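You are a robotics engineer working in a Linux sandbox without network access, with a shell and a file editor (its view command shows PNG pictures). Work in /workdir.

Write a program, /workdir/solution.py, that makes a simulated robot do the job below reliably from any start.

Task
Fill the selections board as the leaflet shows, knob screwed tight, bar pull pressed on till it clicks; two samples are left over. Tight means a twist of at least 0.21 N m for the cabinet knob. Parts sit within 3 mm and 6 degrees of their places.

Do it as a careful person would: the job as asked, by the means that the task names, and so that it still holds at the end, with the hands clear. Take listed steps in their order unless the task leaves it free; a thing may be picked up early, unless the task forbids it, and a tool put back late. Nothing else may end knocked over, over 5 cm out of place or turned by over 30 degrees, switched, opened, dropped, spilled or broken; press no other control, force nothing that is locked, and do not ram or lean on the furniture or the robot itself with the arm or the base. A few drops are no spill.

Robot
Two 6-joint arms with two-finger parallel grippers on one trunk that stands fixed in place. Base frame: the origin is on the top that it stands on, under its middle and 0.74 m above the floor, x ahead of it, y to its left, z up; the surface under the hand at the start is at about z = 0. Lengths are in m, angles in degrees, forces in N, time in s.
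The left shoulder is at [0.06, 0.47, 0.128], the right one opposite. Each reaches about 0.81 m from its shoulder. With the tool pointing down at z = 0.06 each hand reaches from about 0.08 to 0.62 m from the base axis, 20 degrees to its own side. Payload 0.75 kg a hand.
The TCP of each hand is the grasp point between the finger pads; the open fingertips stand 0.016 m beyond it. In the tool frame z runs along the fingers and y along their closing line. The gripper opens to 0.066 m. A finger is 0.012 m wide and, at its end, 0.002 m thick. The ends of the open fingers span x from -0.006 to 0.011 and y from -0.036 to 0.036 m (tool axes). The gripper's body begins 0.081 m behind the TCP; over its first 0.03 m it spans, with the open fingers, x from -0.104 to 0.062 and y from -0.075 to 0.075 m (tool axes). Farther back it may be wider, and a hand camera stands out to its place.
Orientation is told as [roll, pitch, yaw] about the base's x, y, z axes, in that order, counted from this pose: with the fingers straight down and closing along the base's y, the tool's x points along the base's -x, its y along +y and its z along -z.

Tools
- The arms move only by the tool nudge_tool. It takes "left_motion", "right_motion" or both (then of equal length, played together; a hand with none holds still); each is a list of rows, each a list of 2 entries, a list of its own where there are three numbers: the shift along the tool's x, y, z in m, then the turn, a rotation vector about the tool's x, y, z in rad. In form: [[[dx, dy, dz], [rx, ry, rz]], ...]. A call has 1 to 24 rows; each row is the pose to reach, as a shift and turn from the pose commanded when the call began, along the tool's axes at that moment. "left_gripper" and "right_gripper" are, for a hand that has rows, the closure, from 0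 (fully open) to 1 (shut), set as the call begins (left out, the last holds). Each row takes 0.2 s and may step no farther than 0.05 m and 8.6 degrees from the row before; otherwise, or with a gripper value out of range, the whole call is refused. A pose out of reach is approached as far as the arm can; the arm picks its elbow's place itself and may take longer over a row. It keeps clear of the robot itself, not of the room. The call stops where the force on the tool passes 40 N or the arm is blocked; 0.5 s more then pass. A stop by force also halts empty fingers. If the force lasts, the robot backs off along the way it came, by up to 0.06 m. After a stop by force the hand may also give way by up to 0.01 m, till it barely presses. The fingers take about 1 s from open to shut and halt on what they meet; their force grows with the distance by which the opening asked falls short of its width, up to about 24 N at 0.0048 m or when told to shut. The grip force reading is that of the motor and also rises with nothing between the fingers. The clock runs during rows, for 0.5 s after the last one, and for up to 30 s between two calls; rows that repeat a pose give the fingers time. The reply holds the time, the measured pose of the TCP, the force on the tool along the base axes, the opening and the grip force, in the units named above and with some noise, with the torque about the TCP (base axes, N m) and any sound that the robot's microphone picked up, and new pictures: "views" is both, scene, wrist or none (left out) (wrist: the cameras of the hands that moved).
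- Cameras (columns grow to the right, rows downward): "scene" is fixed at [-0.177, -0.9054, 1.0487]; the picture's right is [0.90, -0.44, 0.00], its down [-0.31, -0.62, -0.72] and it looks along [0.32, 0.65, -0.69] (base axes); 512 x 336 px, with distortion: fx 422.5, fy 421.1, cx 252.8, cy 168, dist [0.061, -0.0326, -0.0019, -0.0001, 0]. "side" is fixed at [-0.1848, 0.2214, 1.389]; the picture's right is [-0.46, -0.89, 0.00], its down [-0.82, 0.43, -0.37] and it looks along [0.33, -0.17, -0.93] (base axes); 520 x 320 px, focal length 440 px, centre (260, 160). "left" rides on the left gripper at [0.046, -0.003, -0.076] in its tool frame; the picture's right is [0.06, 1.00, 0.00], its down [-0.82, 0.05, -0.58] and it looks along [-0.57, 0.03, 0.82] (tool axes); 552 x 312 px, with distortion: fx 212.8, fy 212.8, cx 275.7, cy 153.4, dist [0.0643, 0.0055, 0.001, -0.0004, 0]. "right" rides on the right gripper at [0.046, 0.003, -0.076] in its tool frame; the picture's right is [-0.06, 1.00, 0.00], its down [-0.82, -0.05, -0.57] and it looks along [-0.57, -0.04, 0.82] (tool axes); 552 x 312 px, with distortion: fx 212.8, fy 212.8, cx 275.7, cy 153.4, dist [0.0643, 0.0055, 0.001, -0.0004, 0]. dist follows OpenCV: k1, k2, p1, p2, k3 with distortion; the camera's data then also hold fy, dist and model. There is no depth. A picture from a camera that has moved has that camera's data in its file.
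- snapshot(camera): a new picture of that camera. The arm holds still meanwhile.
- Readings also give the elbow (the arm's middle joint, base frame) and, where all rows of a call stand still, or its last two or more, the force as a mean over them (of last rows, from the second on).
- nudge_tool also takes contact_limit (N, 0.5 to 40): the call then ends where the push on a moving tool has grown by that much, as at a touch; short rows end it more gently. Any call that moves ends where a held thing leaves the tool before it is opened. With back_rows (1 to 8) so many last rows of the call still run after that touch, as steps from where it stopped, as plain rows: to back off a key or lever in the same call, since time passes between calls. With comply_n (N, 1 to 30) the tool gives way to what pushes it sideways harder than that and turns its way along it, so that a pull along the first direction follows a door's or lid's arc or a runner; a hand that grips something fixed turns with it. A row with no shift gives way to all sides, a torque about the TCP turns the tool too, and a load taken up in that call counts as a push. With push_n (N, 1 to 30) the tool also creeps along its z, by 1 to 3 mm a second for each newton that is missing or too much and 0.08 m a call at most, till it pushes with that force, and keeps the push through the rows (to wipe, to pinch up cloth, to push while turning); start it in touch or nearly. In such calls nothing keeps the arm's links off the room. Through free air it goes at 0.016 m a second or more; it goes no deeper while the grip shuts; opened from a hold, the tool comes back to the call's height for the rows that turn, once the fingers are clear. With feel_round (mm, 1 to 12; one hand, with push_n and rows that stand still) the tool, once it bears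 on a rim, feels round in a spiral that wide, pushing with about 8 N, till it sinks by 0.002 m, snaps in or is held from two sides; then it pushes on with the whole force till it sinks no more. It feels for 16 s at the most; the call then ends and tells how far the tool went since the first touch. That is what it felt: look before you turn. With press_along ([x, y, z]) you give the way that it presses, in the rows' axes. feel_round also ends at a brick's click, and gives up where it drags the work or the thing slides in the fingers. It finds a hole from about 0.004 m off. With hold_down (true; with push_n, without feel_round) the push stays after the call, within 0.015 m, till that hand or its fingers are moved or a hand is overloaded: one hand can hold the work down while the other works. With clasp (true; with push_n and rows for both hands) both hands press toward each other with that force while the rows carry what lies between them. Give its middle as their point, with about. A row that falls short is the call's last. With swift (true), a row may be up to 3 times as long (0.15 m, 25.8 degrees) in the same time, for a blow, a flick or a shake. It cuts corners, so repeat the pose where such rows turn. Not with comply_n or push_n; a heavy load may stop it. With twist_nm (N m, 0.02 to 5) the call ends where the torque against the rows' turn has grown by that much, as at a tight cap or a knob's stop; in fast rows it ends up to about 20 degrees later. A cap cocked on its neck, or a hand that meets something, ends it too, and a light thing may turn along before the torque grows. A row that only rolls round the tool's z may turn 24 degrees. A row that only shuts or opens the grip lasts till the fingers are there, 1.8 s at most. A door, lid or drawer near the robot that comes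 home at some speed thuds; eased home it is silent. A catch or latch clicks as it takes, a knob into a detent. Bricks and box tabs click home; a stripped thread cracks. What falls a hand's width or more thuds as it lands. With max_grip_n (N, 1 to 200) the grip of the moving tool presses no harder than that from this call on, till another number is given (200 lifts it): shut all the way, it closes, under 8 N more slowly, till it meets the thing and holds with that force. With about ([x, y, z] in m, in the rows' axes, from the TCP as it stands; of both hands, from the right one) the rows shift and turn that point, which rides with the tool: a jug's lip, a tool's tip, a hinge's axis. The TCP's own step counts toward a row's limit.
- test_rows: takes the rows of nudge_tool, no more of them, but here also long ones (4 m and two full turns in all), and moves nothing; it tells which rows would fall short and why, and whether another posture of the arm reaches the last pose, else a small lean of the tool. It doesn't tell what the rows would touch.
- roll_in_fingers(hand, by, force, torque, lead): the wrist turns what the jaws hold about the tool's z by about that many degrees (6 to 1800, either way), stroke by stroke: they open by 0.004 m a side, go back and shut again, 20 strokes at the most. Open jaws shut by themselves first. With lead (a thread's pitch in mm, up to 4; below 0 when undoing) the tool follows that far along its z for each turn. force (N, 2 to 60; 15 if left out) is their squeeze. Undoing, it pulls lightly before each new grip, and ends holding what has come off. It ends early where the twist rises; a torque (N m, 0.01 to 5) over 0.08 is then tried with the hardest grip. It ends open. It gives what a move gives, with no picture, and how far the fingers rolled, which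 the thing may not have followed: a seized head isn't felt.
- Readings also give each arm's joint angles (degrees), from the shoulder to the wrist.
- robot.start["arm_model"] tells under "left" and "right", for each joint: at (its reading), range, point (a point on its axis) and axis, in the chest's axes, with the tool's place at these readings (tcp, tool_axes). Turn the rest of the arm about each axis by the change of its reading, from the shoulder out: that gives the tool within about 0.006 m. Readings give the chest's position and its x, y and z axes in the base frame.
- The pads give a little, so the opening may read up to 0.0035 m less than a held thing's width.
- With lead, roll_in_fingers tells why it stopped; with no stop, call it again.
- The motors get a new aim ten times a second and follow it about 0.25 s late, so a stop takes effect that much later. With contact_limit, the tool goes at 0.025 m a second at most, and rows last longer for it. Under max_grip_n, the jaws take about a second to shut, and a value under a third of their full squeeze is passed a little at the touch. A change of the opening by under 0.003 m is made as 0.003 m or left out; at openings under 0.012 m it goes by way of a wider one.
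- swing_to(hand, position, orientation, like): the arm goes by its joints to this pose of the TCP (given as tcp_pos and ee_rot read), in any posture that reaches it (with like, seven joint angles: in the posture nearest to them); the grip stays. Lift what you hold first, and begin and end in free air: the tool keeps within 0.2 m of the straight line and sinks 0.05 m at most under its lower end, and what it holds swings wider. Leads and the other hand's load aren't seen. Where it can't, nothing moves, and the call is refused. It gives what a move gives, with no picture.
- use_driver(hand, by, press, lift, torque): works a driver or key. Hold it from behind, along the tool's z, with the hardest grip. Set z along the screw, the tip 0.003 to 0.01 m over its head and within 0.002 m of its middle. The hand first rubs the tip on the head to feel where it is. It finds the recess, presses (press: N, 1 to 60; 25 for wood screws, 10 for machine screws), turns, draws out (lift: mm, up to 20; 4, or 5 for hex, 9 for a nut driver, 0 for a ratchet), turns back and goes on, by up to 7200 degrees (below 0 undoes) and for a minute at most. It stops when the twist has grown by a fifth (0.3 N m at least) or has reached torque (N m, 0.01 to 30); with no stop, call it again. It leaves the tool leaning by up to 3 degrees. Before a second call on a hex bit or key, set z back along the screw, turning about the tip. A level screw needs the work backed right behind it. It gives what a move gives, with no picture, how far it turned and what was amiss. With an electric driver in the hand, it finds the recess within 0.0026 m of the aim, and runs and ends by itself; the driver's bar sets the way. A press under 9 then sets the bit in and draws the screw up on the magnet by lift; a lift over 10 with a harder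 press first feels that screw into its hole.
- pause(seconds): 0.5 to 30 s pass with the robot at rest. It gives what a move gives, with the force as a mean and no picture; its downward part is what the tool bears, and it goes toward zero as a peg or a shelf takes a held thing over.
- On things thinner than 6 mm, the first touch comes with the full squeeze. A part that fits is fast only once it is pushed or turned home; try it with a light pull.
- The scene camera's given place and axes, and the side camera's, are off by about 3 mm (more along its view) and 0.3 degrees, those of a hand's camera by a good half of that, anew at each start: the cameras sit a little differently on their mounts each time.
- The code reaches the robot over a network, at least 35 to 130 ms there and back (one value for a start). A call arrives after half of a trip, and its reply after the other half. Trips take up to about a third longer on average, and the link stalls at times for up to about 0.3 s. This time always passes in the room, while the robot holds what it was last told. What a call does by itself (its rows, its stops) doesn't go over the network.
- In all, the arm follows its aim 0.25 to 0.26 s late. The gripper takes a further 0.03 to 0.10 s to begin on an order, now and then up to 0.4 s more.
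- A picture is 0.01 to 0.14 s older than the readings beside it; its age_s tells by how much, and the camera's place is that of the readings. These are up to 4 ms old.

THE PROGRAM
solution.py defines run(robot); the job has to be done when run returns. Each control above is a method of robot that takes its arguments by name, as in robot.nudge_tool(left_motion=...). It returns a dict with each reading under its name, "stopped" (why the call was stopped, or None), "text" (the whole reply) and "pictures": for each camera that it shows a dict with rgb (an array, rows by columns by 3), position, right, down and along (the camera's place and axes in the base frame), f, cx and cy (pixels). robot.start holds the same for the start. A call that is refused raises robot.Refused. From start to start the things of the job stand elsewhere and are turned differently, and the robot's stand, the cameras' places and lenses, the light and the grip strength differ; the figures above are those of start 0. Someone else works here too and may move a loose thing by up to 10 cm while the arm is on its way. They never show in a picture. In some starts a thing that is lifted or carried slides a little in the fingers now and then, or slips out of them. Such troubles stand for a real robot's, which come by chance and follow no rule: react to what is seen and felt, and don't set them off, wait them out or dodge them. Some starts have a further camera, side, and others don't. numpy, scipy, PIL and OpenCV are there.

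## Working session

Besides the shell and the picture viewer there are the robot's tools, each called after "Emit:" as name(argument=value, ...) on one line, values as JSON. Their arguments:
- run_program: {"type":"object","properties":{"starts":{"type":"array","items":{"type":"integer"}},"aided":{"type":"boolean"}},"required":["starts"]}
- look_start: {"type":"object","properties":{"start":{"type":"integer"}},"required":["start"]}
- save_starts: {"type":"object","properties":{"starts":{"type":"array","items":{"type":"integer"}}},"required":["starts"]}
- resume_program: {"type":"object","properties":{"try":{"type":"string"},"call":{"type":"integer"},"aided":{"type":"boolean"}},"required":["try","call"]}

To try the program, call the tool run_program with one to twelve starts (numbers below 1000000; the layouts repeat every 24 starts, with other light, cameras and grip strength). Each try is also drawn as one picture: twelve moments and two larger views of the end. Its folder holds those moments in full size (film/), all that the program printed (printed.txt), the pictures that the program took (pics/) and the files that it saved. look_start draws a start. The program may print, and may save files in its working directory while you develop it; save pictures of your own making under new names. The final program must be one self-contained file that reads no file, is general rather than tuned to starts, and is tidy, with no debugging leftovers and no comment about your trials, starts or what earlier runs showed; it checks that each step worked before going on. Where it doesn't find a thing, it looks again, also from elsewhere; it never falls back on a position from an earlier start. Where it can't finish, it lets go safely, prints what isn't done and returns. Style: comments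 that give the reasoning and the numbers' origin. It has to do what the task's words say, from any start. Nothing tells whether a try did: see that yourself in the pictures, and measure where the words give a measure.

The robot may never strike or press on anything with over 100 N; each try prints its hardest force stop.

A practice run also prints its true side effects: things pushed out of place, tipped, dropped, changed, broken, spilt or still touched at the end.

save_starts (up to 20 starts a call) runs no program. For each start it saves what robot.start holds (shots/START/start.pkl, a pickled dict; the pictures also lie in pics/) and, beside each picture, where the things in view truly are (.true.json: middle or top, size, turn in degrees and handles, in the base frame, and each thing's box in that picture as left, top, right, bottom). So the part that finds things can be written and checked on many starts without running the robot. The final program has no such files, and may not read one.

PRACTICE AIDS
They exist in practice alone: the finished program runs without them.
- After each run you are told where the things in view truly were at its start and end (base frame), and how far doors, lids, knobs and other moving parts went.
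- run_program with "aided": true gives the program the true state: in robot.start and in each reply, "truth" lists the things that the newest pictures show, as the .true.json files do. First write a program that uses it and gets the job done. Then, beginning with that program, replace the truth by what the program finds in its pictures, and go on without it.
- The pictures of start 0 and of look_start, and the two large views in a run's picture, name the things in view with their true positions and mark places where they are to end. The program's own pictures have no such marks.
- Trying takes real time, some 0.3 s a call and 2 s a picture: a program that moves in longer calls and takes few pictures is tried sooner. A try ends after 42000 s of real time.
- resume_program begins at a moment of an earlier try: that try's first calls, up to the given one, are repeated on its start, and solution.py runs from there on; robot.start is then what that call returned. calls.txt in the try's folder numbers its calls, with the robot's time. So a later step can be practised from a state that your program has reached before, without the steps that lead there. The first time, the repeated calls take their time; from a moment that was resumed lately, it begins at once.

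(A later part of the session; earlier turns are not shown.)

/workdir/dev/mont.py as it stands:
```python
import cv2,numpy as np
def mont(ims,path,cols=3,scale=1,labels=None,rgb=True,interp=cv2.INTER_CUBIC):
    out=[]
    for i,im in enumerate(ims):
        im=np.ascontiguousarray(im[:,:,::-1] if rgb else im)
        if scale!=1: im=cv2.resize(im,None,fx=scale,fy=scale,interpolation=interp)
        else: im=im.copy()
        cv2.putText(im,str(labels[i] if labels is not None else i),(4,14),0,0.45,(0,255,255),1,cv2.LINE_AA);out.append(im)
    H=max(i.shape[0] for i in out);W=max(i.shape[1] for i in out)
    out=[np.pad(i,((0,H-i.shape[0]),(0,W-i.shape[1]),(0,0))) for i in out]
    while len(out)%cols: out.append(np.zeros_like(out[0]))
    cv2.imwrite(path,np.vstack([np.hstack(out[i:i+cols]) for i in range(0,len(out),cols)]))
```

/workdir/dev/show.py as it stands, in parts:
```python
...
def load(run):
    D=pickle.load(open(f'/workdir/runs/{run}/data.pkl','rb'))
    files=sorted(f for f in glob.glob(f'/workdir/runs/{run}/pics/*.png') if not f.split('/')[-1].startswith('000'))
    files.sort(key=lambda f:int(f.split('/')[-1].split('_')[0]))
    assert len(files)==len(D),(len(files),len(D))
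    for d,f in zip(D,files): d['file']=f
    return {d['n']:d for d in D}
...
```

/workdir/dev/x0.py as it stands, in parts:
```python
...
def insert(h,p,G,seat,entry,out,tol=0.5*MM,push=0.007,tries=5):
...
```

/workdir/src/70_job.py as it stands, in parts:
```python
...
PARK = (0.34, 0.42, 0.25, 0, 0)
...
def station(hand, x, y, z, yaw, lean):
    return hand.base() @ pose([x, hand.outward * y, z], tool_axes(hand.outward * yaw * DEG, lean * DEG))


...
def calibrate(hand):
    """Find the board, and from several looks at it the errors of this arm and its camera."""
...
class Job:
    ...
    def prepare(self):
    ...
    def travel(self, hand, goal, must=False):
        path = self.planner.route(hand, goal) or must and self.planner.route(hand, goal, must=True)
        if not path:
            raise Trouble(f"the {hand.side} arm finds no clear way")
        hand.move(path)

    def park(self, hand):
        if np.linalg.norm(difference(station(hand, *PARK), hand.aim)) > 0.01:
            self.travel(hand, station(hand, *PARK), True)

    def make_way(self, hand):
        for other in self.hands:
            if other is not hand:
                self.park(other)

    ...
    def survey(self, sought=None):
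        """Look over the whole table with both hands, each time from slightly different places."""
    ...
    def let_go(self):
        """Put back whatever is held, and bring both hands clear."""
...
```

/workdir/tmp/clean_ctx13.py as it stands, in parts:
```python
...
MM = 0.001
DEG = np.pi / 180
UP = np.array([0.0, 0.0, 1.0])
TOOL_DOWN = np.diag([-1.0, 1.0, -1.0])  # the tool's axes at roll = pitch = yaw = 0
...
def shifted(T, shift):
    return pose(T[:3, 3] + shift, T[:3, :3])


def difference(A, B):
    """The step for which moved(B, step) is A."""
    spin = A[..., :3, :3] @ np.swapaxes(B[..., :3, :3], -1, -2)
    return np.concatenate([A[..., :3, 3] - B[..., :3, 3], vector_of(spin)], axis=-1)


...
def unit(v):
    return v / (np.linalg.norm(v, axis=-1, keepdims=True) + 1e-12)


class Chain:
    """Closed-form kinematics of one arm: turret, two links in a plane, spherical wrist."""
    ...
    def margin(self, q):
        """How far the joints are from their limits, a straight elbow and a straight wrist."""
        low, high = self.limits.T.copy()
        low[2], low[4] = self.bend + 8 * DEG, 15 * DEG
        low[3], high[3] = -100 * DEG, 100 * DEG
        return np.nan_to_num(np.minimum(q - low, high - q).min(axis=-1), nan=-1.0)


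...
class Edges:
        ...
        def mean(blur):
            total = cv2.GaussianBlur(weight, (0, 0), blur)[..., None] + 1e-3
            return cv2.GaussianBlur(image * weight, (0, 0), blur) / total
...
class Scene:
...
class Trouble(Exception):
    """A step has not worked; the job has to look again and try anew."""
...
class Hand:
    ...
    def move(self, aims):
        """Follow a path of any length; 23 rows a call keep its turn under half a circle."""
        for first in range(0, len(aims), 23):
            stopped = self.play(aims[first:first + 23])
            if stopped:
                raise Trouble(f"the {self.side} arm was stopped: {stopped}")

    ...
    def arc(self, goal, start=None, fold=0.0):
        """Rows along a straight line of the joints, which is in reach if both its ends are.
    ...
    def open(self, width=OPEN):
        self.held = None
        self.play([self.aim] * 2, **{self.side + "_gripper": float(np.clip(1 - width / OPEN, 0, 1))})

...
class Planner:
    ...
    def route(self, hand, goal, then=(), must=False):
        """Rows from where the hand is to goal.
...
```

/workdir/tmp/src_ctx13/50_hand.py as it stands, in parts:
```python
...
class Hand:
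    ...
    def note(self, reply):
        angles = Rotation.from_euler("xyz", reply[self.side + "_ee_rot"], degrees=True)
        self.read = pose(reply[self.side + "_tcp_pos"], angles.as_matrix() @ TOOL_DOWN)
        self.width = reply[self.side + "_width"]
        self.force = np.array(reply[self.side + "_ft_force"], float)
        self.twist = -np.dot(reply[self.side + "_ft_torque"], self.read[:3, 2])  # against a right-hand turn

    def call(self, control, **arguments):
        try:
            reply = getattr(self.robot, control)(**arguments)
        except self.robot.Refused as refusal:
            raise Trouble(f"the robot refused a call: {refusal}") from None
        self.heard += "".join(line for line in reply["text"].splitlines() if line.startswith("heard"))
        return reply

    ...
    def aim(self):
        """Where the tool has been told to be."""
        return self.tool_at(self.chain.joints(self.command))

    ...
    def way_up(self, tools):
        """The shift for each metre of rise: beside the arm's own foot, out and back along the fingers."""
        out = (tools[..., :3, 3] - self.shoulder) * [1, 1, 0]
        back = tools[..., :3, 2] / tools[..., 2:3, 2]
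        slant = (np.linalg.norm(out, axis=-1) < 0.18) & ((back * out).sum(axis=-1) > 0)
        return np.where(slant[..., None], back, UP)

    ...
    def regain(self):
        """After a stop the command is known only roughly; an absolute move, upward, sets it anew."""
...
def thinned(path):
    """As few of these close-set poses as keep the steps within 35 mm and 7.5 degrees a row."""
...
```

```bash
cd /workdir && tail -26 runs/053_start238/calls.txt | cut -c1-220; cat src/50_hand.py
```

```text
272 424.8 s nudge_tool
273 426.0 s nudge_tool
274 427.2 s nudge_tool
275 428.4 s nudge_tool
276 429.6 s nudge_tool
277 430.8 s nudge_tool
278 431.9 s nudge_tool
279 435.9 s nudge_tool
280 436.0 s snapshot
281 440.2 s nudge_tool
282 440.3 s snapshot
283 444.6 s nudge_tool
284 444.7 s snapshot
285 448.9 s nudge_tool
286 449.0 s snapshot
287 451.3 s nudge_tool
288 452.5 s nudge_tool
289 453.8 s nudge_tool
290 455.0 s nudge_tool
291 456.3 s nudge_tool
292 457.5 s nudge_tool
293 458.8 s nudge_tool
294 459.9 s nudge_tool
295 460.9 s nudge_tool
296 462.0 s nudge_tool
297 463.0 s nudge_tool
# --------------------------------------------------------------------------------------
# One arm: what its readings truly mean, and how to move it
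# --------------------------------------------------------------------------------------
# How far an arm may be off what it reads: its six joints' zeros, its base against the board
# (shift, turn) and its camera on the gripper (shift, turn). The wrist has the large errors.
ERROR_SPREAD = np.r_[np.array([0.6, 0.8, 0.8, 3, 3, 3]) * DEG,
                     np.array([50, 50, 5]) * MM, np.array([0.8, 0.8, 8]) * DEG,
                     np.array([2, 2, 2]) * MM, np.array([0.2, 0.2, 0.2]) * DEG]


# The joints stick and slip by 0.2 to 0.8 degrees, but do so alike each time a motion is repeated.
# So every approach takes one path: these heights, with the joints that a descent would leave
# at rest (turret and the two rolls) swept in from one side. The sweep is up to 20 mm wide, and a
# rising tool stays up to 15 mm low, so it has to begin well above the parts' tops.
APPROACH_HEIGHTS = np.array([48, 48, 48, 42, 35, 28, 22.5, 18, 13.5, 9, 4.5, 0, 0]) * MM
APPROACH_SWEEP = np.outer([3, 3, 3, 2, 1] + [0] * 8, [1, 0, 0, 1, 0, 1]) * 2 / 3 * DEG

# Shoulder, elbow and wrist with the tool 0.15 m high and 0.25 m out: clear of mast and leaflet.
FOLDED = np.array([np.nan, -18, 123, np.nan, 75, np.nan]) * DEG


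class Trouble(Exception):
    """A step has not worked; the job has to look again and try anew."""


MISHAPS = (Trouble, ValueError, cv2.error)  # a fit that runs away ends in one of the last two


class Hand:
    def __init__(self, robot, side):
        self.robot, self.side = robot, side
        self.chain = Chain(robot.start, side)
        self.outward = np.sign(self.chain.shoulder[1])  # 1 for the left arm, -1 for the right
        self.note(robot.start)
        self.command = self.read
        self.adrift = False  # whether the controller's command may differ from self.command
        self.lens = View(robot.start["pictures"][side])
        self.camera_read = inverse(self.read) @ self.lens.read
        self.lead = np.zeros(6)  # by how much its joints' aims have to lead an approach
        self.heard = ""
        self.held = None  # the part in the fingers
        self.grip = None  # its pose in the tool's frame
        self.first_grip = None  # the same as it was taken
        self.source = None  # the hold at which it was taken
        self.forget()

    def forget(self):
        self.base_guess = pose()
        self.errors = np.zeros(len(ERROR_SPREAD))
        self.sightings, self.finger_shifts = [], []
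        self.table = None

    def note(self, reply):
        angles = Rotation.from_euler("xyz", reply[self.side + "_ee_rot"], degrees=True)
        self.read = pose(reply[self.side + "_tcp_pos"], angles.as_matrix() @ TOOL_DOWN)
        self.width = reply[self.side + "_width"]
        self.force = np.array(reply[self.side + "_ft_force"], float)
        self.twist = -np.dot(reply[self.side + "_ft_torque"], self.read[:3, 2])  # against a right-hand turn

    def call(self, control, **arguments):
        try:
            reply = getattr(self.robot, control)(**arguments)
        except self.robot.Refused as refusal:
            raise Trouble(f"the robot refused a call: {refusal}") from None
        self.heard += "".join(line for line in reply["text"].splitlines() if line.startswith("heard"))
        return reply

    # ---- the error model ----
    def base(self, errors=None):
        """The robot's base frame in the world, which is the board's frame as it first stood."""
        errors = self.errors if errors is None else errors
        return moved(self.base_guess, errors[..., 6:12], np.zeros(3))

    def mount(self, errors=None):
        """The camera in the tool's frame."""
        errors = self.errors if errors is None else errors
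        return moved(self.camera_read, errors[..., 12:])

    def tool_at(self, q):
        return self.base() @ self.chain.forward(q + self.errors[:6])

    def joints_for(self, tool):
        return wrap(self.chain.joints(inverse(self.base()) @ tool) - self.errors[:6])

    @property
    def shoulder(self):
        return apply(self.base(), self.chain.shoulder[None])[0]

    @property
    def tool(self):
        """Where the tool truly is."""
        return self.tool_at(self.chain.joints(self.read))

    @property
    def aim(self):
        """Where the tool has been told to be."""
        return self.tool_at(self.chain.joints(self.command))

    def calibrate(self):
        """Fit the errors to all sightings of the board so far."""
        q, seen, information = map(np.array, zip(*self.sightings))
        # Play in the joints leaves about 0.3 mm and 0.06 degrees that no fixed error explains.
        play = np.diag([0.3 * MM] * 3 + [0.06 * DEG] * 3) ** 2
        whiten = np.swapaxes(np.linalg.cholesky(np.linalg.inv(np.linalg.inv(information) + play)), 1, 2)

        def misses(steps):
            errors = self.errors + steps
            cameras = (self.base(errors)[:, None] @ self.chain.forward(q + errors[:, None, :6])
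                       @ self.mount(errors)[:, None])
            gaps = difference(cameras.reshape(-1, 4, 4), np.tile(seen, (len(steps), 1, 1)))
            return (whiten @ gaps.reshape(len(steps), -1, 6, 1)).reshape(len(steps), -1)

        prior, centre = 1 / ERROR_SPREAD**2, np.zeros(len(ERROR_SPREAD))
        if self.finger_shifts:
            prior[12:15], centre[12:15] = 1 / (0.4 * MM) ** 2, np.median(self.finger_shifts, axis=0)
        for number in range(5):
            miss, jacobian = slopes(misses, len(ERROR_SPREAD))
            size = (miss**2).reshape(-1, 6).mean(axis=1)
            weight = np.repeat(1 / (1 + size / 3) if number else np.ones_like(size), 6)
            self.errors = self.errors - np.linalg.solve(
                jacobian.T @ (jacobian * weight[:, None]) + np.diag(prior),
                jacobian.T @ (weight * miss) + prior * (self.errors - centre))
        return np.sqrt(size)

    def look(self):
        """A new picture, placed in the world, with the fingers masked."""
        view = View(self.call("snapshot", camera=self.side)["pictures"][self.side])
        both = np.array([self.read, view.read @ inverse(self.camera_read)])
        view.joints = self.chain.joints(both).mean(axis=0)
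        view.tool = self.tool_at(view.joints)
        view.pose = view.tool @ self.mount()
        view.hidden = finger_mask(view, self.mount(), self.width)
        if self.table is not None:
            read_colours(view, self.table)
        keep(self, view)  #D
        return view

    # ---- motion ----
    def reaches(self, tools):
        """How far the joints stay from their limits at these poses; below zero if out of reach."""
        return self.chain.margin(self.joints_for(np.asarray(tools)))

    def rows(self, aims):
        """These poses of the tool as the controller's commands, and as the rows of a call."""
        wanted = self.joints_for(np.array(aims))
        joints = np.clip(wanted, *(self.chain.limits + [0.3 * DEG, -0.3 * DEG]).T)
        if not (abs(wanted - joints) < 2 * DEG).all():
            raise Trouble(f"a pose is out of the {self.side} arm's reach")
        commands = self.chain.forward(joints)
        steps = difference(inverse(self.command) @ commands, pose())
        for before, step in zip(steps, steps[1:]):  # let a turn run on beyond half a circle
            if np.linalg.norm(step[3:] - before[3:]) > np.pi:
                step[3:] -= 2 * np.pi * unit(step[3:])
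        return commands, {self.side + "_motion": [[s[:3].tolist(), s[3:].tolist()] for s in steps]}

    def allowed(self, path, then):
        """Whether the controller, which keeps clear of the robot itself, would go along path and on."""
        if self.reaches([*path, *then]).min() < min(self.reaches(self.aim) - DEG, 0):
            return False
        some = np.unique(np.linspace(0, len(path) - 1, 24 - len(then)).round().astype(int))
        return "short" not in self.call("test_rows", **self.rows([*np.array(path)[some], *then])[1])["text"]

    def play(self, aims, **options):
        """One call with a row for each of these poses. Returns why it was stopped, if it was."""
        commands, rows = self.rows(aims)
        reply = self.call("nudge_tool", **rows, **options)
        self.note(reply)
        stopped = reply["stopped"] or ("it fell short" if "out of reach" in reply["text"] else None)
        self.command = self.read if stopped else commands[-1]
        self.adrift |= bool(stopped)
        # The pads give by up to 3.5 mm, so a narrower reading means empty fingers.
        if self.held and self.width < self.held.width - 5 * MM:
            lost, self.held = self.held, None
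            lost.pose, self.adrift = None, True
            raise Trouble(f"the {lost.name} has slipped out of the fingers")
        return stopped

    def move(self, aims):
        """Follow a path of any length; 23 rows a call keep its turn under half a circle."""
        for first in range(0, len(aims), 23):
            stopped = self.play(aims[first:first + 23])
            if stopped:
                raise Trouble(f"the {self.side} arm was stopped: {stopped}")

    def line(self, goal, stride=30 * MM, start=None):
        """Rows along the straight line to goal."""
        start = self.aim if start is None else start
        gap = difference(goal, start)
        count = int(max(np.linalg.norm(gap[:3]) / stride, np.linalg.norm(gap[3:]) / (6 * DEG))) + 1
        return list(moved(start, np.arange(1, count + 1)[:, None] / count * gap))

    def way_up(self, tools):
        """The shift for each metre of rise: beside the arm's own foot, out and back along the fingers."""
        out = (tools[..., :3, 3] - self.shoulder) * [1, 1, 0]
        back = tools[..., :3, 2] / tools[..., 2:3, 2]
        slant = (np.linalg.norm(out, axis=-1) < 0.18) & ((back * out).sum(axis=-1) > 0)
        return np.where(slant[..., None], back, UP)

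    def lift(self, way, aside=0.0):
        """Rise by 45 mm. As friction turns round, the tool swerves 4 to 6 mm toward the shoulder."""
        start = shifted(self.aim, aside + 4 * MM * unit((self.aim[:3, 3] - self.shoulder) * [1, 1, 0]))
        if self.reaches(shifted(start, 45 * MM * way)) < 0:
            start = self.aim
        self.move(self.line(shifted(start, 45 * MM * way), 10 * MM, start))

    def arc(self, goal, start=None, fold=0.0):
        """Rows along a straight line of the joints, which is in reach if both its ends are.

        With fold, up to 1, the arm first draws in, then turns, and then reaches out again."""
        a, b = self.joints_for(np.array([self.aim if start is None else start, goal]))
        share = np.linspace(0, 1, 257)[:, None]
        q = a + np.clip((share - fold / 4) / (1 - fold / 2), 0, 1) * (b - a)
        drawn = fold * np.minimum(4 * np.minimum(share, 1 - share), 1)
        return thinned(self.tool_at(q + drawn * np.nan_to_num(FOLDED - q)))

    def approach(self, goal, lead, way):
        """Rise, then come down to goal by the one path that all approaches take."""
        q = self.joints_for(pose(goal[:3, 3] + APPROACH_HEIGHTS[:, None] * way, goal[:3, :3]))
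        if np.isnan(q).any():
            raise Trouble(f"a pose is out of the {self.side} arm's reach")
        down = self.tool_at(q + lead - APPROACH_SWEEP)
        risen = shifted(self.aim, way * max(down[0, 2, 3] - self.aim[2, 3], 0))
        self.move(self.line(risen, 20 * MM) + [risen] + self.line(down[0], start=risen) + list(down[1:]))

    def push(self, goal, down):
        """Press down a little harder, steering back to goal, off which the soft joints would skid."""
        miss = difference(self.tool, goal) * [1, 1, 0, 1, 1, 0]
        return self.play(self.line(moved(self.aim, -0.7 * miss - [0, 0, down, 0, 0, 0]), 1.5 * MM))

    def roll(self, angle, stride, **options):
        """Turn about the tool's z, by 23 strides at most. Returns why it was stopped, if it was."""
        count = int(np.ceil(abs(angle) / stride - 1e-6))
        return self.play(self.aim @ flat_pose(0, 0, 0, np.arange(1, count + 1) / count * angle), **options)

    def wound(self, tools):
        """The last joint's right-hand turn about the tool's z at these poses."""
        return self.chain.mirror * self.joints_for(tools)[..., 5]

    def open(self, width=OPEN):
        self.held = None
        self.play([self.aim] * 2, **{self.side + "_gripper": float(np.clip(1 - width / OPEN, 0, 1))})

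    def shut(self, force=200):
        self.play([self.aim] * 3, max_grip_n=force, **{self.side + "_gripper": 1.0})

    def regain(self):
        """After a stop the command is known only roughly; an absolute move, upward, sets it anew."""
        command = shifted(self.command, 20 * MM * self.way_up(self.aim))
        angles = Rotation.from_matrix(command[:3, :3] @ TOOL_DOWN).as_euler("xyz", degrees=True)
        joints = np.insert(self.chain.joints(command) / DEG, 2, 0.0)
        reply = self.call("swing_to", hand=self.side, position=command[:3, 3].tolist(),
                          orientation=angles.tolist(), like=joints.tolist())
        self.note(reply)
        self.command, self.adrift = (self.read, True) if reply["stopped"] else (command, False)


def thinned(path):
    """As few of these close-set poses as keep the steps within 35 mm and 7.5 degrees a row."""
    steps = difference(path[1:], path[:-1])
    sizes = np.maximum(np.linalg.norm(steps[:, :3], axis=1) / (35 * MM),
                       np.linalg.norm(steps[:, 3:], axis=1) / (7.5 * DEG))
    rows, gone = [path[0]], 0.0
    for here, size in zip(path, sizes):
        if gone + size > 1:
            rows.append(here)
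            gone = 0.0
        gone += size
    return rows + [path[-1]]


class Descent:
    """Learns, by repeating an approach, by how much the joints' aims have to lead the goal."""

    LIMIT = np.array([1.5, 2, 2, 4, 4, 4]) * DEG  # friction and weight never ask for more

    def __init__(self, hand, way=UP):
        self.hand, self.way, self.lead, self.goal, self.count = hand, way, hand.lead, None, 0

    def to(self, goal):
        self.goal = goal
        self.hand.approach(goal, self.lead, self.way)

    def learn(self, tool):
        """Take in where the last approach has ended, and tell by how far that missed."""
        reached, wanted = self.hand.joints_for(np.array([tool, self.goal]))
        self.count += 1
        # The falling gain averages over the joints' jerks.
        gain = max(self.count**-0.7, 0.35)
        self.lead = np.clip(self.lead - gain * (reached - wanted), -self.LIMIT, self.LIMIT)
        if self.count == 1:  # a first approach always ends in free air, so it holds for others too
            self.hand.lead = self.hand.lead + 0.6 * (self.lead - self.hand.lead)
        log('   lead', mmd(difference(tool, self.goal)), self.lead / DEG)  #D
        return np.linalg.norm(tool[:3, 3] - self.goal[:3, 3])

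    def rehearse(self, goal, tolerance=0.0, tries=1):
        for _ in range(tries):
            self.to(goal)
            if self.learn(self.hand.tool) < tolerance:
                break
```

```bash
cd /workdir && echo "ORDER[:]=ORDER[:4]" > tmp/four.py && dev/mk.sh tmp/four.py && sed -n '/^class Chain/,$p' src/10_geometry.py
```

```text
class Chain:
    """Closed-form kinematics of one arm: turret, two links in a plane, spherical wrist."""

    MOVING = [0, 1, 3, 4, 5, 6]  # the third of the seven listed joints is a dummy

    def __init__(self, start, side):
        model = start["arm_model"][side]
        points = np.array(model["point"])
        upper = points[3] - points[1]
        self.mirror = np.sign(model["axis"][0][2])
        self.shoulder = points[1] + start["chest position"]
        self.upper = np.linalg.norm(upper)
        self.fore = np.linalg.norm(points[5] - points[3])
        self.hand = np.linalg.norm(model["tcp"] - points[5])
        self.limits = np.array(model["range"])[self.MOVING] * DEG
        # The elbow stands a little ahead of the line that the shoulder's reading tells.
        outward = turn(2, self.mirror * model["at"][0] * DEG)[:, 0]
        self.bend = np.arctan2(upper @ outward, upper[2]) - model["at"][1] * DEG

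    def forward(self, q):
        q = np.moveaxis(np.asarray(q, float), -1, 0)
        turret = turn(2, self.mirror * q[0])
        upper = turret @ turn(1, q[1] + self.bend)
        fore = turret @ turn(1, q[1] + q[2])
        tool = fore @ turn(2, self.mirror * q[3]) @ turn(1, q[4]) @ turn(2, self.mirror * q[5])
        return pose(self.shoulder + self.upper * upper[..., 2] + self.fore * fore[..., 2]
                    + self.hand * tool[..., 2], tool)

    def joints(self, T):
        """Joint angles with the elbow up and the wrist bent down; NaN where out of reach."""
        wrist = T[..., :3, 3] - self.hand * T[..., :3, 2] - self.shoulder
        out, up = np.hypot(wrist[..., 0], wrist[..., 1]), wrist[..., 2]
        azimuth = np.arctan2(wrist[..., 1], wrist[..., 0])
        cosine = (out**2 + up**2 - self.upper**2 - self.fore**2) / (2 * self.upper * self.fore)
        # The rounded readings of a straight arm can lie a hair beyond its reach.
        elbow = np.arccos(np.where(cosine < 1.01, np.clip(cosine, -1, 1), np.nan))
        lift = np.arctan2(out, up) - np.arctan2(self.fore * np.sin(elbow),
                                                self.upper + self.fore * np.cos(elbow))
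        rest = turn(1, -lift - elbow) @ turn(2, -azimuth) @ T[..., :3, :3]
        return np.stack([self.mirror * azimuth, lift - self.bend, elbow + self.bend,
                         self.mirror * np.arctan2(rest[..., 1, 2], rest[..., 0, 2]),
                         np.arccos(np.clip(rest[..., 2, 2], -1, 1)),
                         self.mirror * np.arctan2(rest[..., 2, 1], -rest[..., 2, 0])], axis=-1)

    def margin(self, q):
        """How far the joints are from their limits, a straight elbow and a straight wrist."""
        low, high = self.limits.T.copy()
        low[2], low[4] = self.bend + 8 * DEG, 15 * DEG
        low[3], high[3] = -100 * DEG, 100 * DEG
        return np.nan_to_num(np.minimum(q - low, high - q).min(axis=-1), nan=-1.0)
```

Emit:
run_program(starts=[238], aided=true)

```text
start 238: the program ran to its end; ended at 396 s after 257 calls; force stops 0; side effects: none; picture: runs/054_start238/film.png
truly, at the start (base frame, m): oak flooring sample middle [0.491, 0.298, 0.01], turned 87.0 degrees; walnut flooring sample middle [0.436, 0.162, 0.01], turned -95.0 degrees; marble counter sample middle [0.176, 0.356, 0.01], turned -96.0 degrees; granite counter sample middle [0.138, 0.143, 0.01], turned -27.0 degrees; teal hexagon tile middle [0.473, -0.086, 0.009], turned -179.0 degrees; orange hexagon tile middle [0.187, -0.484, 0.009], turned -25.0 degrees; green paint puck middle [0.033, -0.336, 0.009], turned -162.0 degrees; blue paint puck middle [0.326, -0.539, 0.009], turned 149.0 degrees; yellow paint puck middle [0.331, -0.439, 0.009], turned -130.0 degrees; knob backplate middle [0.443, -0.332, 0.005], turned 144.0 degrees; cabinet knob middle [0.115, -0.274, 0.015], turned -133.0 degrees; bar pull middle [0.421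, -0.461, 0.007], turned 170.0 degrees; ash flooring sample middle [0.36, 0.25, 0.01], turned -90.0 degrees; selections board middle [0.305, -0.06, 0.023], turned -90.0 degrees; selections leaflet middle [0.621, -0.024, 0.133], turned -90.0 degrees
truly, at the end (base frame, m): oak flooring sample middle [0.345, 0.075, 0.022], turned 90.0 degrees; walnut flooring sample middle [0.345, 0.008, 0.022], turned -90.0 degrees; marble counter sample middle [0.377, -0.061, 0.022], turned 0.0 degrees; granite counter sample middle [0.313, -0.061, 0.022], turned 90.0 degrees; teal hexagon tile middle [0.473, -0.086, 0.009], turned -179.0 degrees; orange hexagon tile middle [0.187, -0.484, 0.009], turned -25.0 degrees; green paint puck middle [0.033, -0.336, 0.009], turned -162.0 degrees; blue paint puck middle [0.326, -0.539, 0.009], turned 149.0 degrees; yellow paint puck middle [0.331, -0.439, 0.009], turned -130.0 degrees; knob backplate middle [0.443, -0.332, 0.005], turned 144.0 degrees; cabinet knob middle [0.115, -0.274, 0.015], turned -133.0 degrees; bar pull middle [0.421, -0.461, 0.007], turned 170.0 degrees; ash flooring sample middle [0.36, 0.25, 0.01], turned -90.0 degrees; porch column middle [0.428, 0.745, 0.024], turned -90.0 degrees; porch column middle [0.472, 0.745, 0.024], turned -90.0 degrees; selections board middle [0.305, -0.06, 0.023], turned -90.0 degrees
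The board is filled.
calls 257 t 396.4
```

```bash
cd /workdir && ls runs/053_start238 runs/053_start238/film; ls runs/053_start238/pics | tail -24 | tr '\n' ' '; sed -n 228,272p runs/053_start238/calls.txt | awk '{printf "%s %s %s; ",$1,$2,substr($4,1,4)}'; echo; n=$(grep -n "plan granite" runs/054_start238/log.txt | head -1 | cut -d: -f1); tail -n +$n runs/054_start238/log.txt | sed -E 's/ +/ /g; s/[][()]//g' | cut -c1-130 | head -50
```

```text
runs/053_start238:
calls.txt
film
film.png
pics
printed.txt
solution.py

runs/053_start238/film:
00_0s.png
01_24s.png
02_41s.png
03_70s.png
04_96s.png
05_116s.png
06_164s.png
07_200s.png
08_255s.png
09_321s.png
10_383s.png
11_463s.png
269_left.json 269_left.png 271_left.json 271_left.png 275_left.json 275_left.png 289_left.json 289_left.png 291_left.json 291_left.png 294_left.json 294_left.png 296_left.json 296_left.png 303_left.json 303_left.png 318_left.json 318_left.png 320_left.json 320_left.png 322_left.json 322_left.png 325_left.json 325_left.png 228 355.3 nudg; 229 359.3 nudg; 230 359.4 snap; 231 363.6 nudg; 232 363.6 snap; 233 367.8 nudg; 234 367.9 snap; 235 372.1 nudg; 236 372.2 snap; 237 376.4 nudg; 238 377.4 nudg; 239 378.3 nudg; 240 378.4 snap; 241 379.8 nudg; 242 381.0 nudg; 243 382.1 nudg; 244 383.3 nudg; 245 384.5 nudg; 246 385.7 nudg; 247 386.9 nudg; 248 388.1 nudg; 249 389.2 nudg; 250 390.4 nudg; 251 391.6 nudg; 252 395.4 nudg; 253 395.5 snap; 254 399.6 nudg; 255 399.7 snap; 256 404.1 nudg; 257 404.1 snap; 258 408.3 nudg; 259 408.4 snap; 260 412.6 nudg; 261 413.6 nudg; 262 414.5 nudg; 263 415.5 nudg; 264 416.5 nudg; 265 417.5 nudg; 266 417.6 snap; 267 418.9 nudg; 268 420.1 nudg; 269 421.3 nudg; 270 422.5 nudg; 271 423.6 nudg; 272 424.8 nudg; 
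210 plan granite left 3.4 lean -10 -10 open 63. 57. True  71. 13. 114. 5. 60. 38. 63. 46. 54. 1. 71. 149.
214 lead  0.3 0.3 0.1 -0.1 -0.4 -0.2 -0.14 0.47 0.31 0.57 -0.02 -0.37
215 loose granite  0.1 -0.6 -0.9 -0. -0. -0.4 1.63
216 lead  1. 0.8 -0.1 -0.2 -0.2 0.4 -0.04 0.61 0.11 0.6 0.2 -0.51
217 lead  1.5 -0.4 1.4 0.1 -0. 0.2  0.05 0.62 0.25 0.64 0.02 -0.57
218 loose granite -0. 0.1 -0. -0. 0. -0.  1.67
219 lead  0.2 -0.1 0.6 0. 0.1 0.1  0.08 0.62 0.29 0.6 -0.04 -0.56
220 loose granite  0.1 0.2 -0.1 -0. -0. 0.  1.65
220 take granite left  0.4 0.2 0.7 -0. -0.2 0.1 4
221 way out 0. 0. 0.
223 held -0.1 0. -1. 0. -0.6 0.  0.96 0.96 1. 1.
227 held -0.2 0. -1.2 0.1 -0.9 -0.2 0.7 0.69 0.86 0.84
227 board 4 -0.7 0.5 -0.6 0.1 -0. 0.  0.93
228 lead -0.6 -0.4 -0.4 0.3 0.2 -0.  -0.14 0.08 0.92 0.41 -0.66 -0.4 
230 held -0.4 -0. -0.4 -0.1 -0.9 -0.1 0.63 0.63 0.94 0.93
230 board 1 -0.9 0.2 -0.5 0.2 -0. 0.  0.9
230 lead -0. 1.2 -2.3 0.2 -0.1 -0.2 -0.14 0.09 0.65 0.49 -0.51 -0.25
230 hover  0.3 1.7 -3.2 0.2 0.2 -0.4
232 held -0.4 -0.1 -0.5 -0.1 -1. -0.1 0.7 0.7 0.91 0.9 
232 board 1 -0.8 -0. -0.3 0.3 -0.1 0.  0.9
232 lead  1.3 0.1 0.3 -0.1 -0.2 0.2 -0.11 0.12 0.62 0.56 -0.41 -0.33
232 hover  1.2 0.2 0.2 -0.1 -0.2 0.2
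234 held -0.4 0.1 -0.6 -0.2 -0.9 -0.1 0.68 0.68 0.97 0.97
234 board 1 -0.9 0.1 -0.5 0.3 -0.1 -0.  0.9
234 lead  0.1 1.1 -1.5 0. -0.1 -0.2 -0.09 0.19 0.37 0.58 -0.23 -0.24
234 hover  0.1 0.9 -1.2 -0.1 -0. -0.2
236 held -0.4 -0. -0.4 -0.1 -0.9 -0.2 0.66 0.66 0.9 0.9
236 board 1 -0.8 0.2 -0.3 0.3 -0.1 -0.  0.92
236 lead  0.3 0.6 0.9 -0.1 -0.1 0.  -0.08 0.28 0.26 0.59 -0.17 -0.23
236 hover  0.3 0.6 0.6 -0.1 -0.1 0. 
237 landed  0.2 -0.6 -1.6 -0.2 -0.1 0.2 -0.1 1.1 4.1 4.5
245 pushed granite  0.7 0.1 -6.9 -0.1 -0.1 0.1 -3.1 7.4 14.1 
246 held -0.3 0. -0.8 -0.1 -0.8 -0.1 0.65 0.65 0.9 0.93
246 kin  0.3 -0.1 -6.3 -0.1 -0.1 0.1 seen  0.4 -0.2 -6.3 -0.1 -0.2 0.1 0.9
246 rise -6.4 0.7
249 board 4 -0.9 0.1 -0.4 0.1 -0. 0.  0.91
249 at
252 board 4 -0.5 0.3 -0.1 0. -0. 0.  0.97
252 at
252 fit -0.2 -0.4 -0.3 0.1 1.4 0.2 0.9 1.3
252 fit -0.5 -0.4 0.7 2.2 2.6 0.2 0.73 1.12
252 seated granite -0.2 -0.4 -0.3 0.1 1.4 0.2 1.3 rise 0.3 T 8. -1. 22. y90.0 t0
```

```bash
cd /workdir && cat > solution.py <<'E'
def run(robot):
    print("\n".join(l[:200] for l in robot.start["text"].split("\n") if not l.startswith(("right_","chest"))))
E
```

```text
(no output)
```

Emit:
resume_program(try="053_start238", call=287)

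```text
start 238: the program ran to its end; ended at 451 s after 0 calls; force stops 0; side effects: none; picture: runs/055_start238/film.png
truly, at the start (base frame, m): oak flooring sample middle [0.491, 0.298, 0.01], turned 87.0 degrees; walnut flooring sample middle [0.436, 0.162, 0.01], turned -95.0 degrees; marble counter sample middle [0.176, 0.356, 0.01], turned -96.0 degrees; granite counter sample middle [0.138, 0.143, 0.01], turned -27.0 degrees; teal hexagon tile middle [0.473, -0.086, 0.009], turned -179.0 degrees; orange hexagon tile middle [0.187, -0.484, 0.009], turned -25.0 degrees; green paint puck middle [0.033, -0.336, 0.009], turned -162.0 degrees; blue paint puck middle [0.326, -0.539, 0.009], turned 149.0 degrees; yellow paint puck middle [0.331, -0.439, 0.009], turned -130.0 degrees; knob backplate middle [0.443, -0.332, 0.005], turned 144.0 degrees; cabinet knob middle [0.115, -0.274, 0.015], turned -133.0 degrees; bar pull middle [0.421, -0.461, 0.007], turned 170.0 degrees; ash flooring sample middle [0.36, 0.25, 0.01], turned -90.0 degrees; selections board middle [0.305, -0.06, 0.023], turned -90.0 degrees; selections leaflet middle [0.621, -0.024, 0.133], turned -90.0 degrees
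truly, at the end (base frame, m): oak flooring sample middle [0.345, 0.075, 0.022], turned 90.0 degrees; walnut flooring sample middle [0.345, 0.008, 0.022], turned -90.0 degrees; marble counter sample middle [0.377, -0.061, 0.022], turned 0.0 degrees; granite counter sample middle [0.315, -0.068, 0.028], turned 87.0 degrees; teal hexagon tile middle [0.473, -0.086, 0.009], turned -179.0 degrees; orange hexagon tile middle [0.187, -0.484, 0.009], turned -25.0 degrees; green paint puck middle [0.033, -0.336, 0.009], turned -162.0 degrees; blue paint puck middle [0.326, -0.539, 0.009], turned 149.0 degrees; yellow paint puck middle [0.331, -0.439, 0.009], turned -130.0 degrees; knob backplate middle [0.443, -0.332, 0.005], turned 144.0 degrees; cabinet knob middle [0.115, -0.274, 0.015], turned -133.0 degrees; bar pull middle [0.421, -0.461, 0.007], turned 170.0 degrees; selections board middle [0.305, -0.06, 0.023], turned -90.0 degrees; selections leaflet middle [0.621, -0.024, 0.133], turned -90.0 degrees; ash flooring sample middle [0.36, 0.25, 0.01], turned -90.0 degrees
time_s: 451.3
left_tcp_pos: [0.3333, -0.0482, 0.0958]
left_ee_rot: [-3.4, -0.3, 88.0]
left_ft_force: [-2.6, 5.2, -0.3]
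left_ft_torque: [-0.07, 0.02, 0.0]
left_width: 0.0
left_gripper_force: 23.5
left_joint angles: [63.3, 59.1, 0.0, 18.5, -3.2, 101.0, 150.6]
left_elbow: [0.19, 0.213, 0.231]
left joints allow a turn about the tool's z of: [320.0, -20.0]
stopped in row 5 (left hand): the held thing left the tool; the commanded pose is now the measured one
```

```bash
cd /workdir && cp tmp/clean_ctx13.py solution.py && cat > tmp/el.py <<'E'
import re,glob,numpy as np
rows=[]
for f in sorted(glob.glob('/workdir/runs/0[2-5]*_start*/log.txt')):
    cur=None
    for l in open(f):
        m=re.match(r'\d+ plan (\w+) (\w+) (\S+) lean (\S+) (\S+) .* (True|False) \[([^\]]*)\]',l)
        if m:
            q=np.array(m[7].split(),float)
            cur=dict(run=f.split('/')[-2],name=m[1],q=q,pushed=0,hover=0,rise=[]) if m[6]=='True' and len(q)==12 else None
            if cur: rows.append(cur)
        elif cur and ' pushed ' in l: cur['pushed']+=1
        elif cur and ' hover ' in l: cur['hover']+=1
R=[r for r in rows if r['pushed'] and r['name'] not in('knob','pull','backplate')]
e=np.array([r['q'][8] for r in R]);p=np.array([r['pushed'] for r in R]);h=np.array([r['hover'] for r in R])
for a,b in((0,40),(40,50),(50,60),(60,70),(70,90),(90,180)):
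    k=(e>=a)&(e<b)
    if k.any(): print(a,b,k.sum(),'missed first',(p[k]>1).mean().round(2),'hovers/try',(h[k].sum()/p[k].sum()).round(1))
print('take elbow min',sorted(r['q'][2] for r in rows)[:12])
E
python3 tmp/el.py; python3 - <<'E'
exec(open('/workdir/dev/load.py').read())
st=pickle.load(open(sorted(glob.glob('/workdir/shots/*/start.pkl'))[0],'rb'));c=Chain(st,'left');print('bend',c.bend/DEG,c.limits[2]/DEG)
from PIL import Image
ims=[np.array(Image.open(f'/workdir/runs/053_start238/pics/{n}_left.png').convert('RGB')) for n in(269,271,275,296,303,325)]
mont(ims,'/workdir/tmp/a.png',3,labels=[269,271,275,296,303,325])
E
```

```text
40 50 50 missed first 0.06 hovers/try 3.8
50 60 132 missed first 0.08 hovers/try 3.5
60 70 62 missed first 0.19 hovers/try 3.3
70 90 178 missed first 0.04 hovers/try 3.0
90 180 251 missed first 0.06 hovers/try 2.7
take elbow min [np.float64(41.0), np.float64(42.0), np.float64(42.0), np.float64(43.0), np.float64(43.0), np.float64(43.0), np.float64(45.0), np.float64(46.0), np.float64(46.0), np.float64(46.0), np.float64(48.0), np.float64(48.0)]
bend 11.221044338205578 [  2. 178.]
```

View /workdir/tmp/a.png

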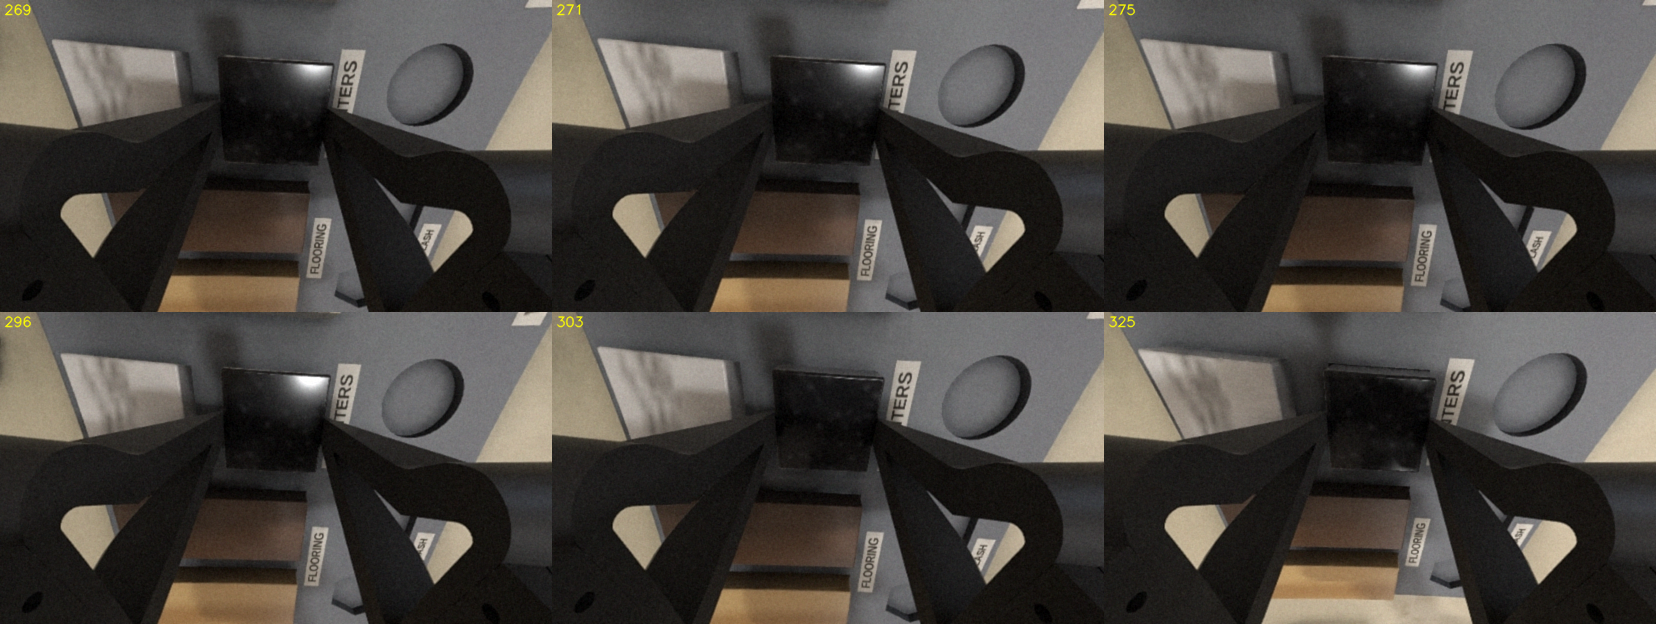

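```bash
cd /workdir && python3 - <<'E'
p='src/50_hand.py';s=open(p).read()
old=s[s.index("    def regain(self):"):s.index("def thinned(path):")]
new='''    def regain(self):
        """After a stop the command is known only roughly; an absolute move, upward, sets it anew."""
        inward = unit((self.shoulder - self.aim[:3, 3]) * [1, 1, 0])
        for way in (self.way_up(self.aim), UP + inward / 2, inward):  # a stretched arm has to draw in
            command = shifted(self.command, 20 * MM * way)
            joints = self.chain.joints(command)
            if self.chain.margin(joints) < min(self.chain.margin(self.chain.joints(self.command)) - DEG, 0):
                continue
            angles = Rotation.from_matrix(command[:3, :3] @ TOOL_DOWN).as_euler("xyz", degrees=True)
            try:
                reply = self.call("swing_to", hand=self.side, position=command[:3, 3].tolist(),
                                  orientation=angles.tolist(), like=np.insert(joints / DEG, 2, 0).tolist())
            except Trouble:
                continue
            self.note(reply)
            self.command, self.adrift = (self.read, True) if reply["stopped"] else (command, False)
            return


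'''
open(p,'w').write(s.replace(old,new))
p='src/70_job.py';s=open(p).read()
old='''            self.travel(hand, station(hand, *PARK), True)
'''
new='''            self.travel(hand, station(hand, *PARK), True)
        if hand.adrift:
            hand.regain()
'''
assert s.count(old)==1
open(p,'w').write(s.replace(old,new))
E
cat dev/mid.sh; cat tmp/mid*.py 2>/dev/null | cut -c1-200 | head -30; ls shots | tr '\n' ' '
```

```text
#!/bin/bash
# mid.sh START "seated names" : debug build that takes up a resumed try with these parts already seated
cd /workdir; cat src/[0-8]*.py dev/debug.py $3 > solution.py
python3 - $1 "$2" >> solution.py <<'PY'
import pickle,sys,json,numpy as np
st=pickle.load(open(f'/workdir/shots/{sys.argv[1]}/start.pkl','rb'))
print('ARM=',repr(json.loads(json.dumps(st['arm_model'],default=lambda o:np.asarray(o).tolist()))))
print('SEATED=',sys.argv[2].split())
print('''
run1=run
def run(robot):
    st=dict(robot.start);st['arm_model']=ARM;st['pictures']={}
    for s in('left','right'): st['pictures'].update(robot.snapshot(camera=s)['pictures'])
    class W:
        start=st;Refused=robot.Refused
        def __getattr__(s,n): return getattr(robot,n)
    si=Scene.__init__
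    def init(self,hands):
        si(self,hands)
        for k,p in self.parts.items():
            p.handled=k in ORDER
            if k in SEATED: p.seated=True;p.pose=self.seat(p)
    Scene.__init__=init
    prep=Job.prepare
    def prepare(self):
        for h in self.hands: h.regain()
        prep(self)
    Job.prepare=prepare
    ORDER[:]=[n for n in ORDER if n not in SEATED]
    run1(W())
''')
PY
python3 -m py_compile solution.py
0 1 10 11 12 13 14 15 16 17 18 19 2 20 21 22 23 231 3 4 5 6 7 8 9 
```

Emit:
save_starts(starts=[238])

```text
shots/238: start.pkl, pics/000_scene.true.json, pics/000_right.true.json, pics/000_left.true.json, pics/000_side.true.json
```

```bash
cd /workdir && dev/mid.sh 238 "oak walnut marble"
```

```text
(no output)
```

Emit:
resume_program(try="053_start238", call=288, aided=true)

```text
start 238: the program crashed; ended at 469 s after 12 calls; force stops 0; side effects: granite sample is still touched; picture: runs/057_start238/film.png
truly, at the start (base frame, m): oak flooring sample middle [0.491, 0.298, 0.01], turned 87.0 degrees; walnut flooring sample middle [0.436, 0.162, 0.01], turned -95.0 degrees; marble counter sample middle [0.176, 0.356, 0.01], turned -96.0 degrees; granite counter sample middle [0.138, 0.143, 0.01], turned -27.0 degrees; teal hexagon tile middle [0.473, -0.086, 0.009], turned -179.0 degrees; orange hexagon tile middle [0.187, -0.484, 0.009], turned -25.0 degrees; green paint puck middle [0.033, -0.336, 0.009], turned -162.0 degrees; blue paint puck middle [0.326, -0.539, 0.009], turned 149.0 degrees; yellow paint puck middle [0.331, -0.439, 0.009], turned -130.0 degrees; knob backplate middle [0.443, -0.332, 0.005], turned 144.0 degrees; cabinet knob middle [0.115, -0.274, 0.015], turned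 -133.0 degrees; bar pull middle [0.421, -0.461, 0.007], turned 170.0 degrees; ash flooring sample middle [0.36, 0.25, 0.01], turned -90.0 degrees; selections board middle [0.305, -0.06, 0.023], turned -90.0 degrees; selections leaflet middle [0.621, -0.024, 0.133], turned -90.0 degrees
truly, at the end (base frame, m): oak flooring sample middle [0.345, 0.075, 0.022], turned 90.0 degrees; walnut flooring sample middle [0.345, -0.001, 0.025], turned -91.0 degrees; marble counter sample middle [0.377, -0.06, 0.022], turned 0.0 degrees; granite counter sample middle [0.256, 0.198, 0.253], turned -57.0 degrees; teal hexagon tile middle [0.473, -0.086, 0.009], turned -179.0 degrees; orange hexagon tile middle [0.187, -0.484, 0.009], turned -25.0 degrees; green paint puck middle [0.033, -0.336, 0.009], turned -162.0 degrees; blue paint puck middle [0.326, -0.539, 0.009], turned 149.0 degrees; yellow paint puck middle [0.331, -0.439, 0.009], turned -130.0 degrees; knob backplate middle [0.443, -0.332, 0.005], turned 144.0 degrees; cabinet knob middle [0.115, -0.274, 0.015], turned -133.0 degrees; bar pull middle [0.421, -0.461, 0.007], turned 170.0 degrees; pink paint puck middle [0.222, -0.36, 0.009], turned -90.0 degrees; ash flooring sample middle [0.36, 0.25, 0.01], turned -90.0 degrees; selections board middle [0.305, -0.06, 0.023], turned -90.0 degrees
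Giving up: the left hand's camera does not find the board
calls 10 t 468.9
Traceback (most recent call last):
  File "solution.py", line 2491, in run
    run1(W())
    ~~~~^^^^^
  File "solution.py", line 2437, in run
    try: run0(RB[0])
         ~~~~^^^^^^^
  File "solution.py", line 2389, in run
    job.let_go()
    ~~~~~~~~~~^^
  File "solution.py", line 2338, in let_go
    self.park(hand)
    ~~~~~~~~~^^^^^^
  File "solution.py", line 1912, in park
    self.travel(hand, station(hand, *PARK), True)
    ~~~~~~~~~~~^^^^^^^^^^^^^^^^^^^^^^^^^^^^^^^^^^
  File "solution.py", line 1905, in travel
    path = self.planner.route(hand, goal) or must and self.planner.route(hand, goal, must=True)
           ^^^^^^^^^^^^^^^^^^
AttributeError: 'NoneType' object has no attribute 'route'
```

```bash
cd /workdir && ls runs | tail -4; cat runs/057_start238/moves.txt | cut -c1-260; cat runs/057_start238/log.txt | cut -c1-200; tail -16 runs/057_start238/calls.txt | tr '\n' ';'
```

```text
053_start239
054_start238
055_start238
057_start238
1 455.2 swing l 0 {'hand': 'left', 'position': [0.316, -0.0549, 0.059399999999999994], 'orientation': [-1.9999999999999964, -0.6999999999999819, 87.00000000000001], 'like': [64.70346750539576, 56.5382933311051, 0.0, 30.550811157468598, -2.0948533560172375, 92.
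2 456.0 swing r 0 {'hand': 'right', 'position': [0.3355, -0.4161, 0.2691], 'orientation': [1.8999999999999995, 0.5000000000000071, 1.987846675914698e-16], 'like': [9.694214876776915, -14.321922284667155, 0.0, 97.5746103283668, 1.9714040254528453, 96.9160577557
3 457.0 nudge r 2 {} [0.3391, -0.4202, 0.2502] [-0.4, -0.8, 5.5] 0.066 []
4 461.2 nudge l 18 {} [0.3436, 0.4192, 0.2461] [9.2, -1.2, 2.4] 0.0443 []
5 464.2 nudge l 12 {} [0.2214, 0.1018, 0.2339] [-4.2, 10.1, -7.3] 0.0443 []
7 466.1 nudge l 4 {} [0.2017, 0.0414, 0.2726] [-5.0, 14.5, -9.6] 0.0443 []
9 468.9 nudge l 8 {} [0.2629, 0.1973, 0.271] [6.5, -9.0, 5.2] 0.0443 []
285 448.9 s nudge_tool;286 449.0 s snapshot;287 453.2 s nudge_tool;288 454.1 s nudge_tool;289 454.2 s snapshot;290 454.3 s snapshot;291 455.2 s swing_to;292 456.0 s swing_to;293 457.0 s nudge_tool;294 461.2 s nudge_tool;295 464.2 s nudge_tool;296 464.3 s snapshot;297 466.1 s nudge_tool;298 466.2 s snapshot;299 468.9 s nudge_tool;300 469.0 s snapshot;
```

```bash
cd /workdir && python3 - <<'E'
p='src/70_job.py';s=open(p).read()
old=s[s.index("    def prepare(self):"):s.index("    def make_way(self, hand):")]
print(old)
new='''    def prepare(self):
        for hand in self.hands[::-1]:
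            self.park(hand)
        for hand in self.hands:
            calibrate(hand)
            self.park(hand)
        self.scene = Scene(self.hands)
        self.planner = Planner(self.scene, self.hands)
        self.survey()

    # ---- getting about ----
    def travel(self, hand, goal, must=False):
        path = self.planner.route(hand, goal) or must and self.planner.route(hand, goal, must=True)
        if not path:
            raise Trouble(f"the {hand.side} arm finds no clear way")
        hand.move(path)

    def park(self, hand):
        goal = station(hand, *PARK)
        if self.planner is None:  # until the table has been surveyed, the hands stay high over it
            hand.move(hand.arc(goal))
        elif np.linalg.norm(difference(goal, hand.aim)) > 0.01:
            self.travel(hand, goal, True)
        if hand.adrift:
            hand.regain()

'''
open(p,'w').write(s.replace(old,new))
p='dev/mid.sh';s=open(p).read()
s=s.replace("        for h in self.hands: h.regain()\n","        print('width',self.hands[0].width)\n        if 0.02<self.hands[0].width<0.06: raise SystemExit\n        for h in self.hands: h.adrift=True\n        self.let_go()\n")
open(p,'w').write(s)
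E
dev/mid.sh 238 "oak walnut marble"
```

```text
    def prepare(self):
        for hand in self.hands[::-1]:
            hand.move(hand.arc(station(hand, *PARK)))
        for hand in self.hands:
            calibrate(hand)
            hand.move(hand.arc(station(hand, *PARK)))
        self.scene = Scene(self.hands)
        self.planner = Planner(self.scene, self.hands)
        self.survey()

    # ---- getting about ----
    def travel(self, hand, goal, must=False):
        path = self.planner.route(hand, goal) or must and self.planner.route(hand, goal, must=True)
        if not path:
            raise Trouble(f"the {hand.side} arm finds no clear way")
        hand.move(path)

    def park(self, hand):
        if np.linalg.norm(difference(station(hand, *PARK), hand.aim)) > 0.01:
            self.travel(hand, station(hand, *PARK), True)
        if hand.adrift:
            hand.regain()
```

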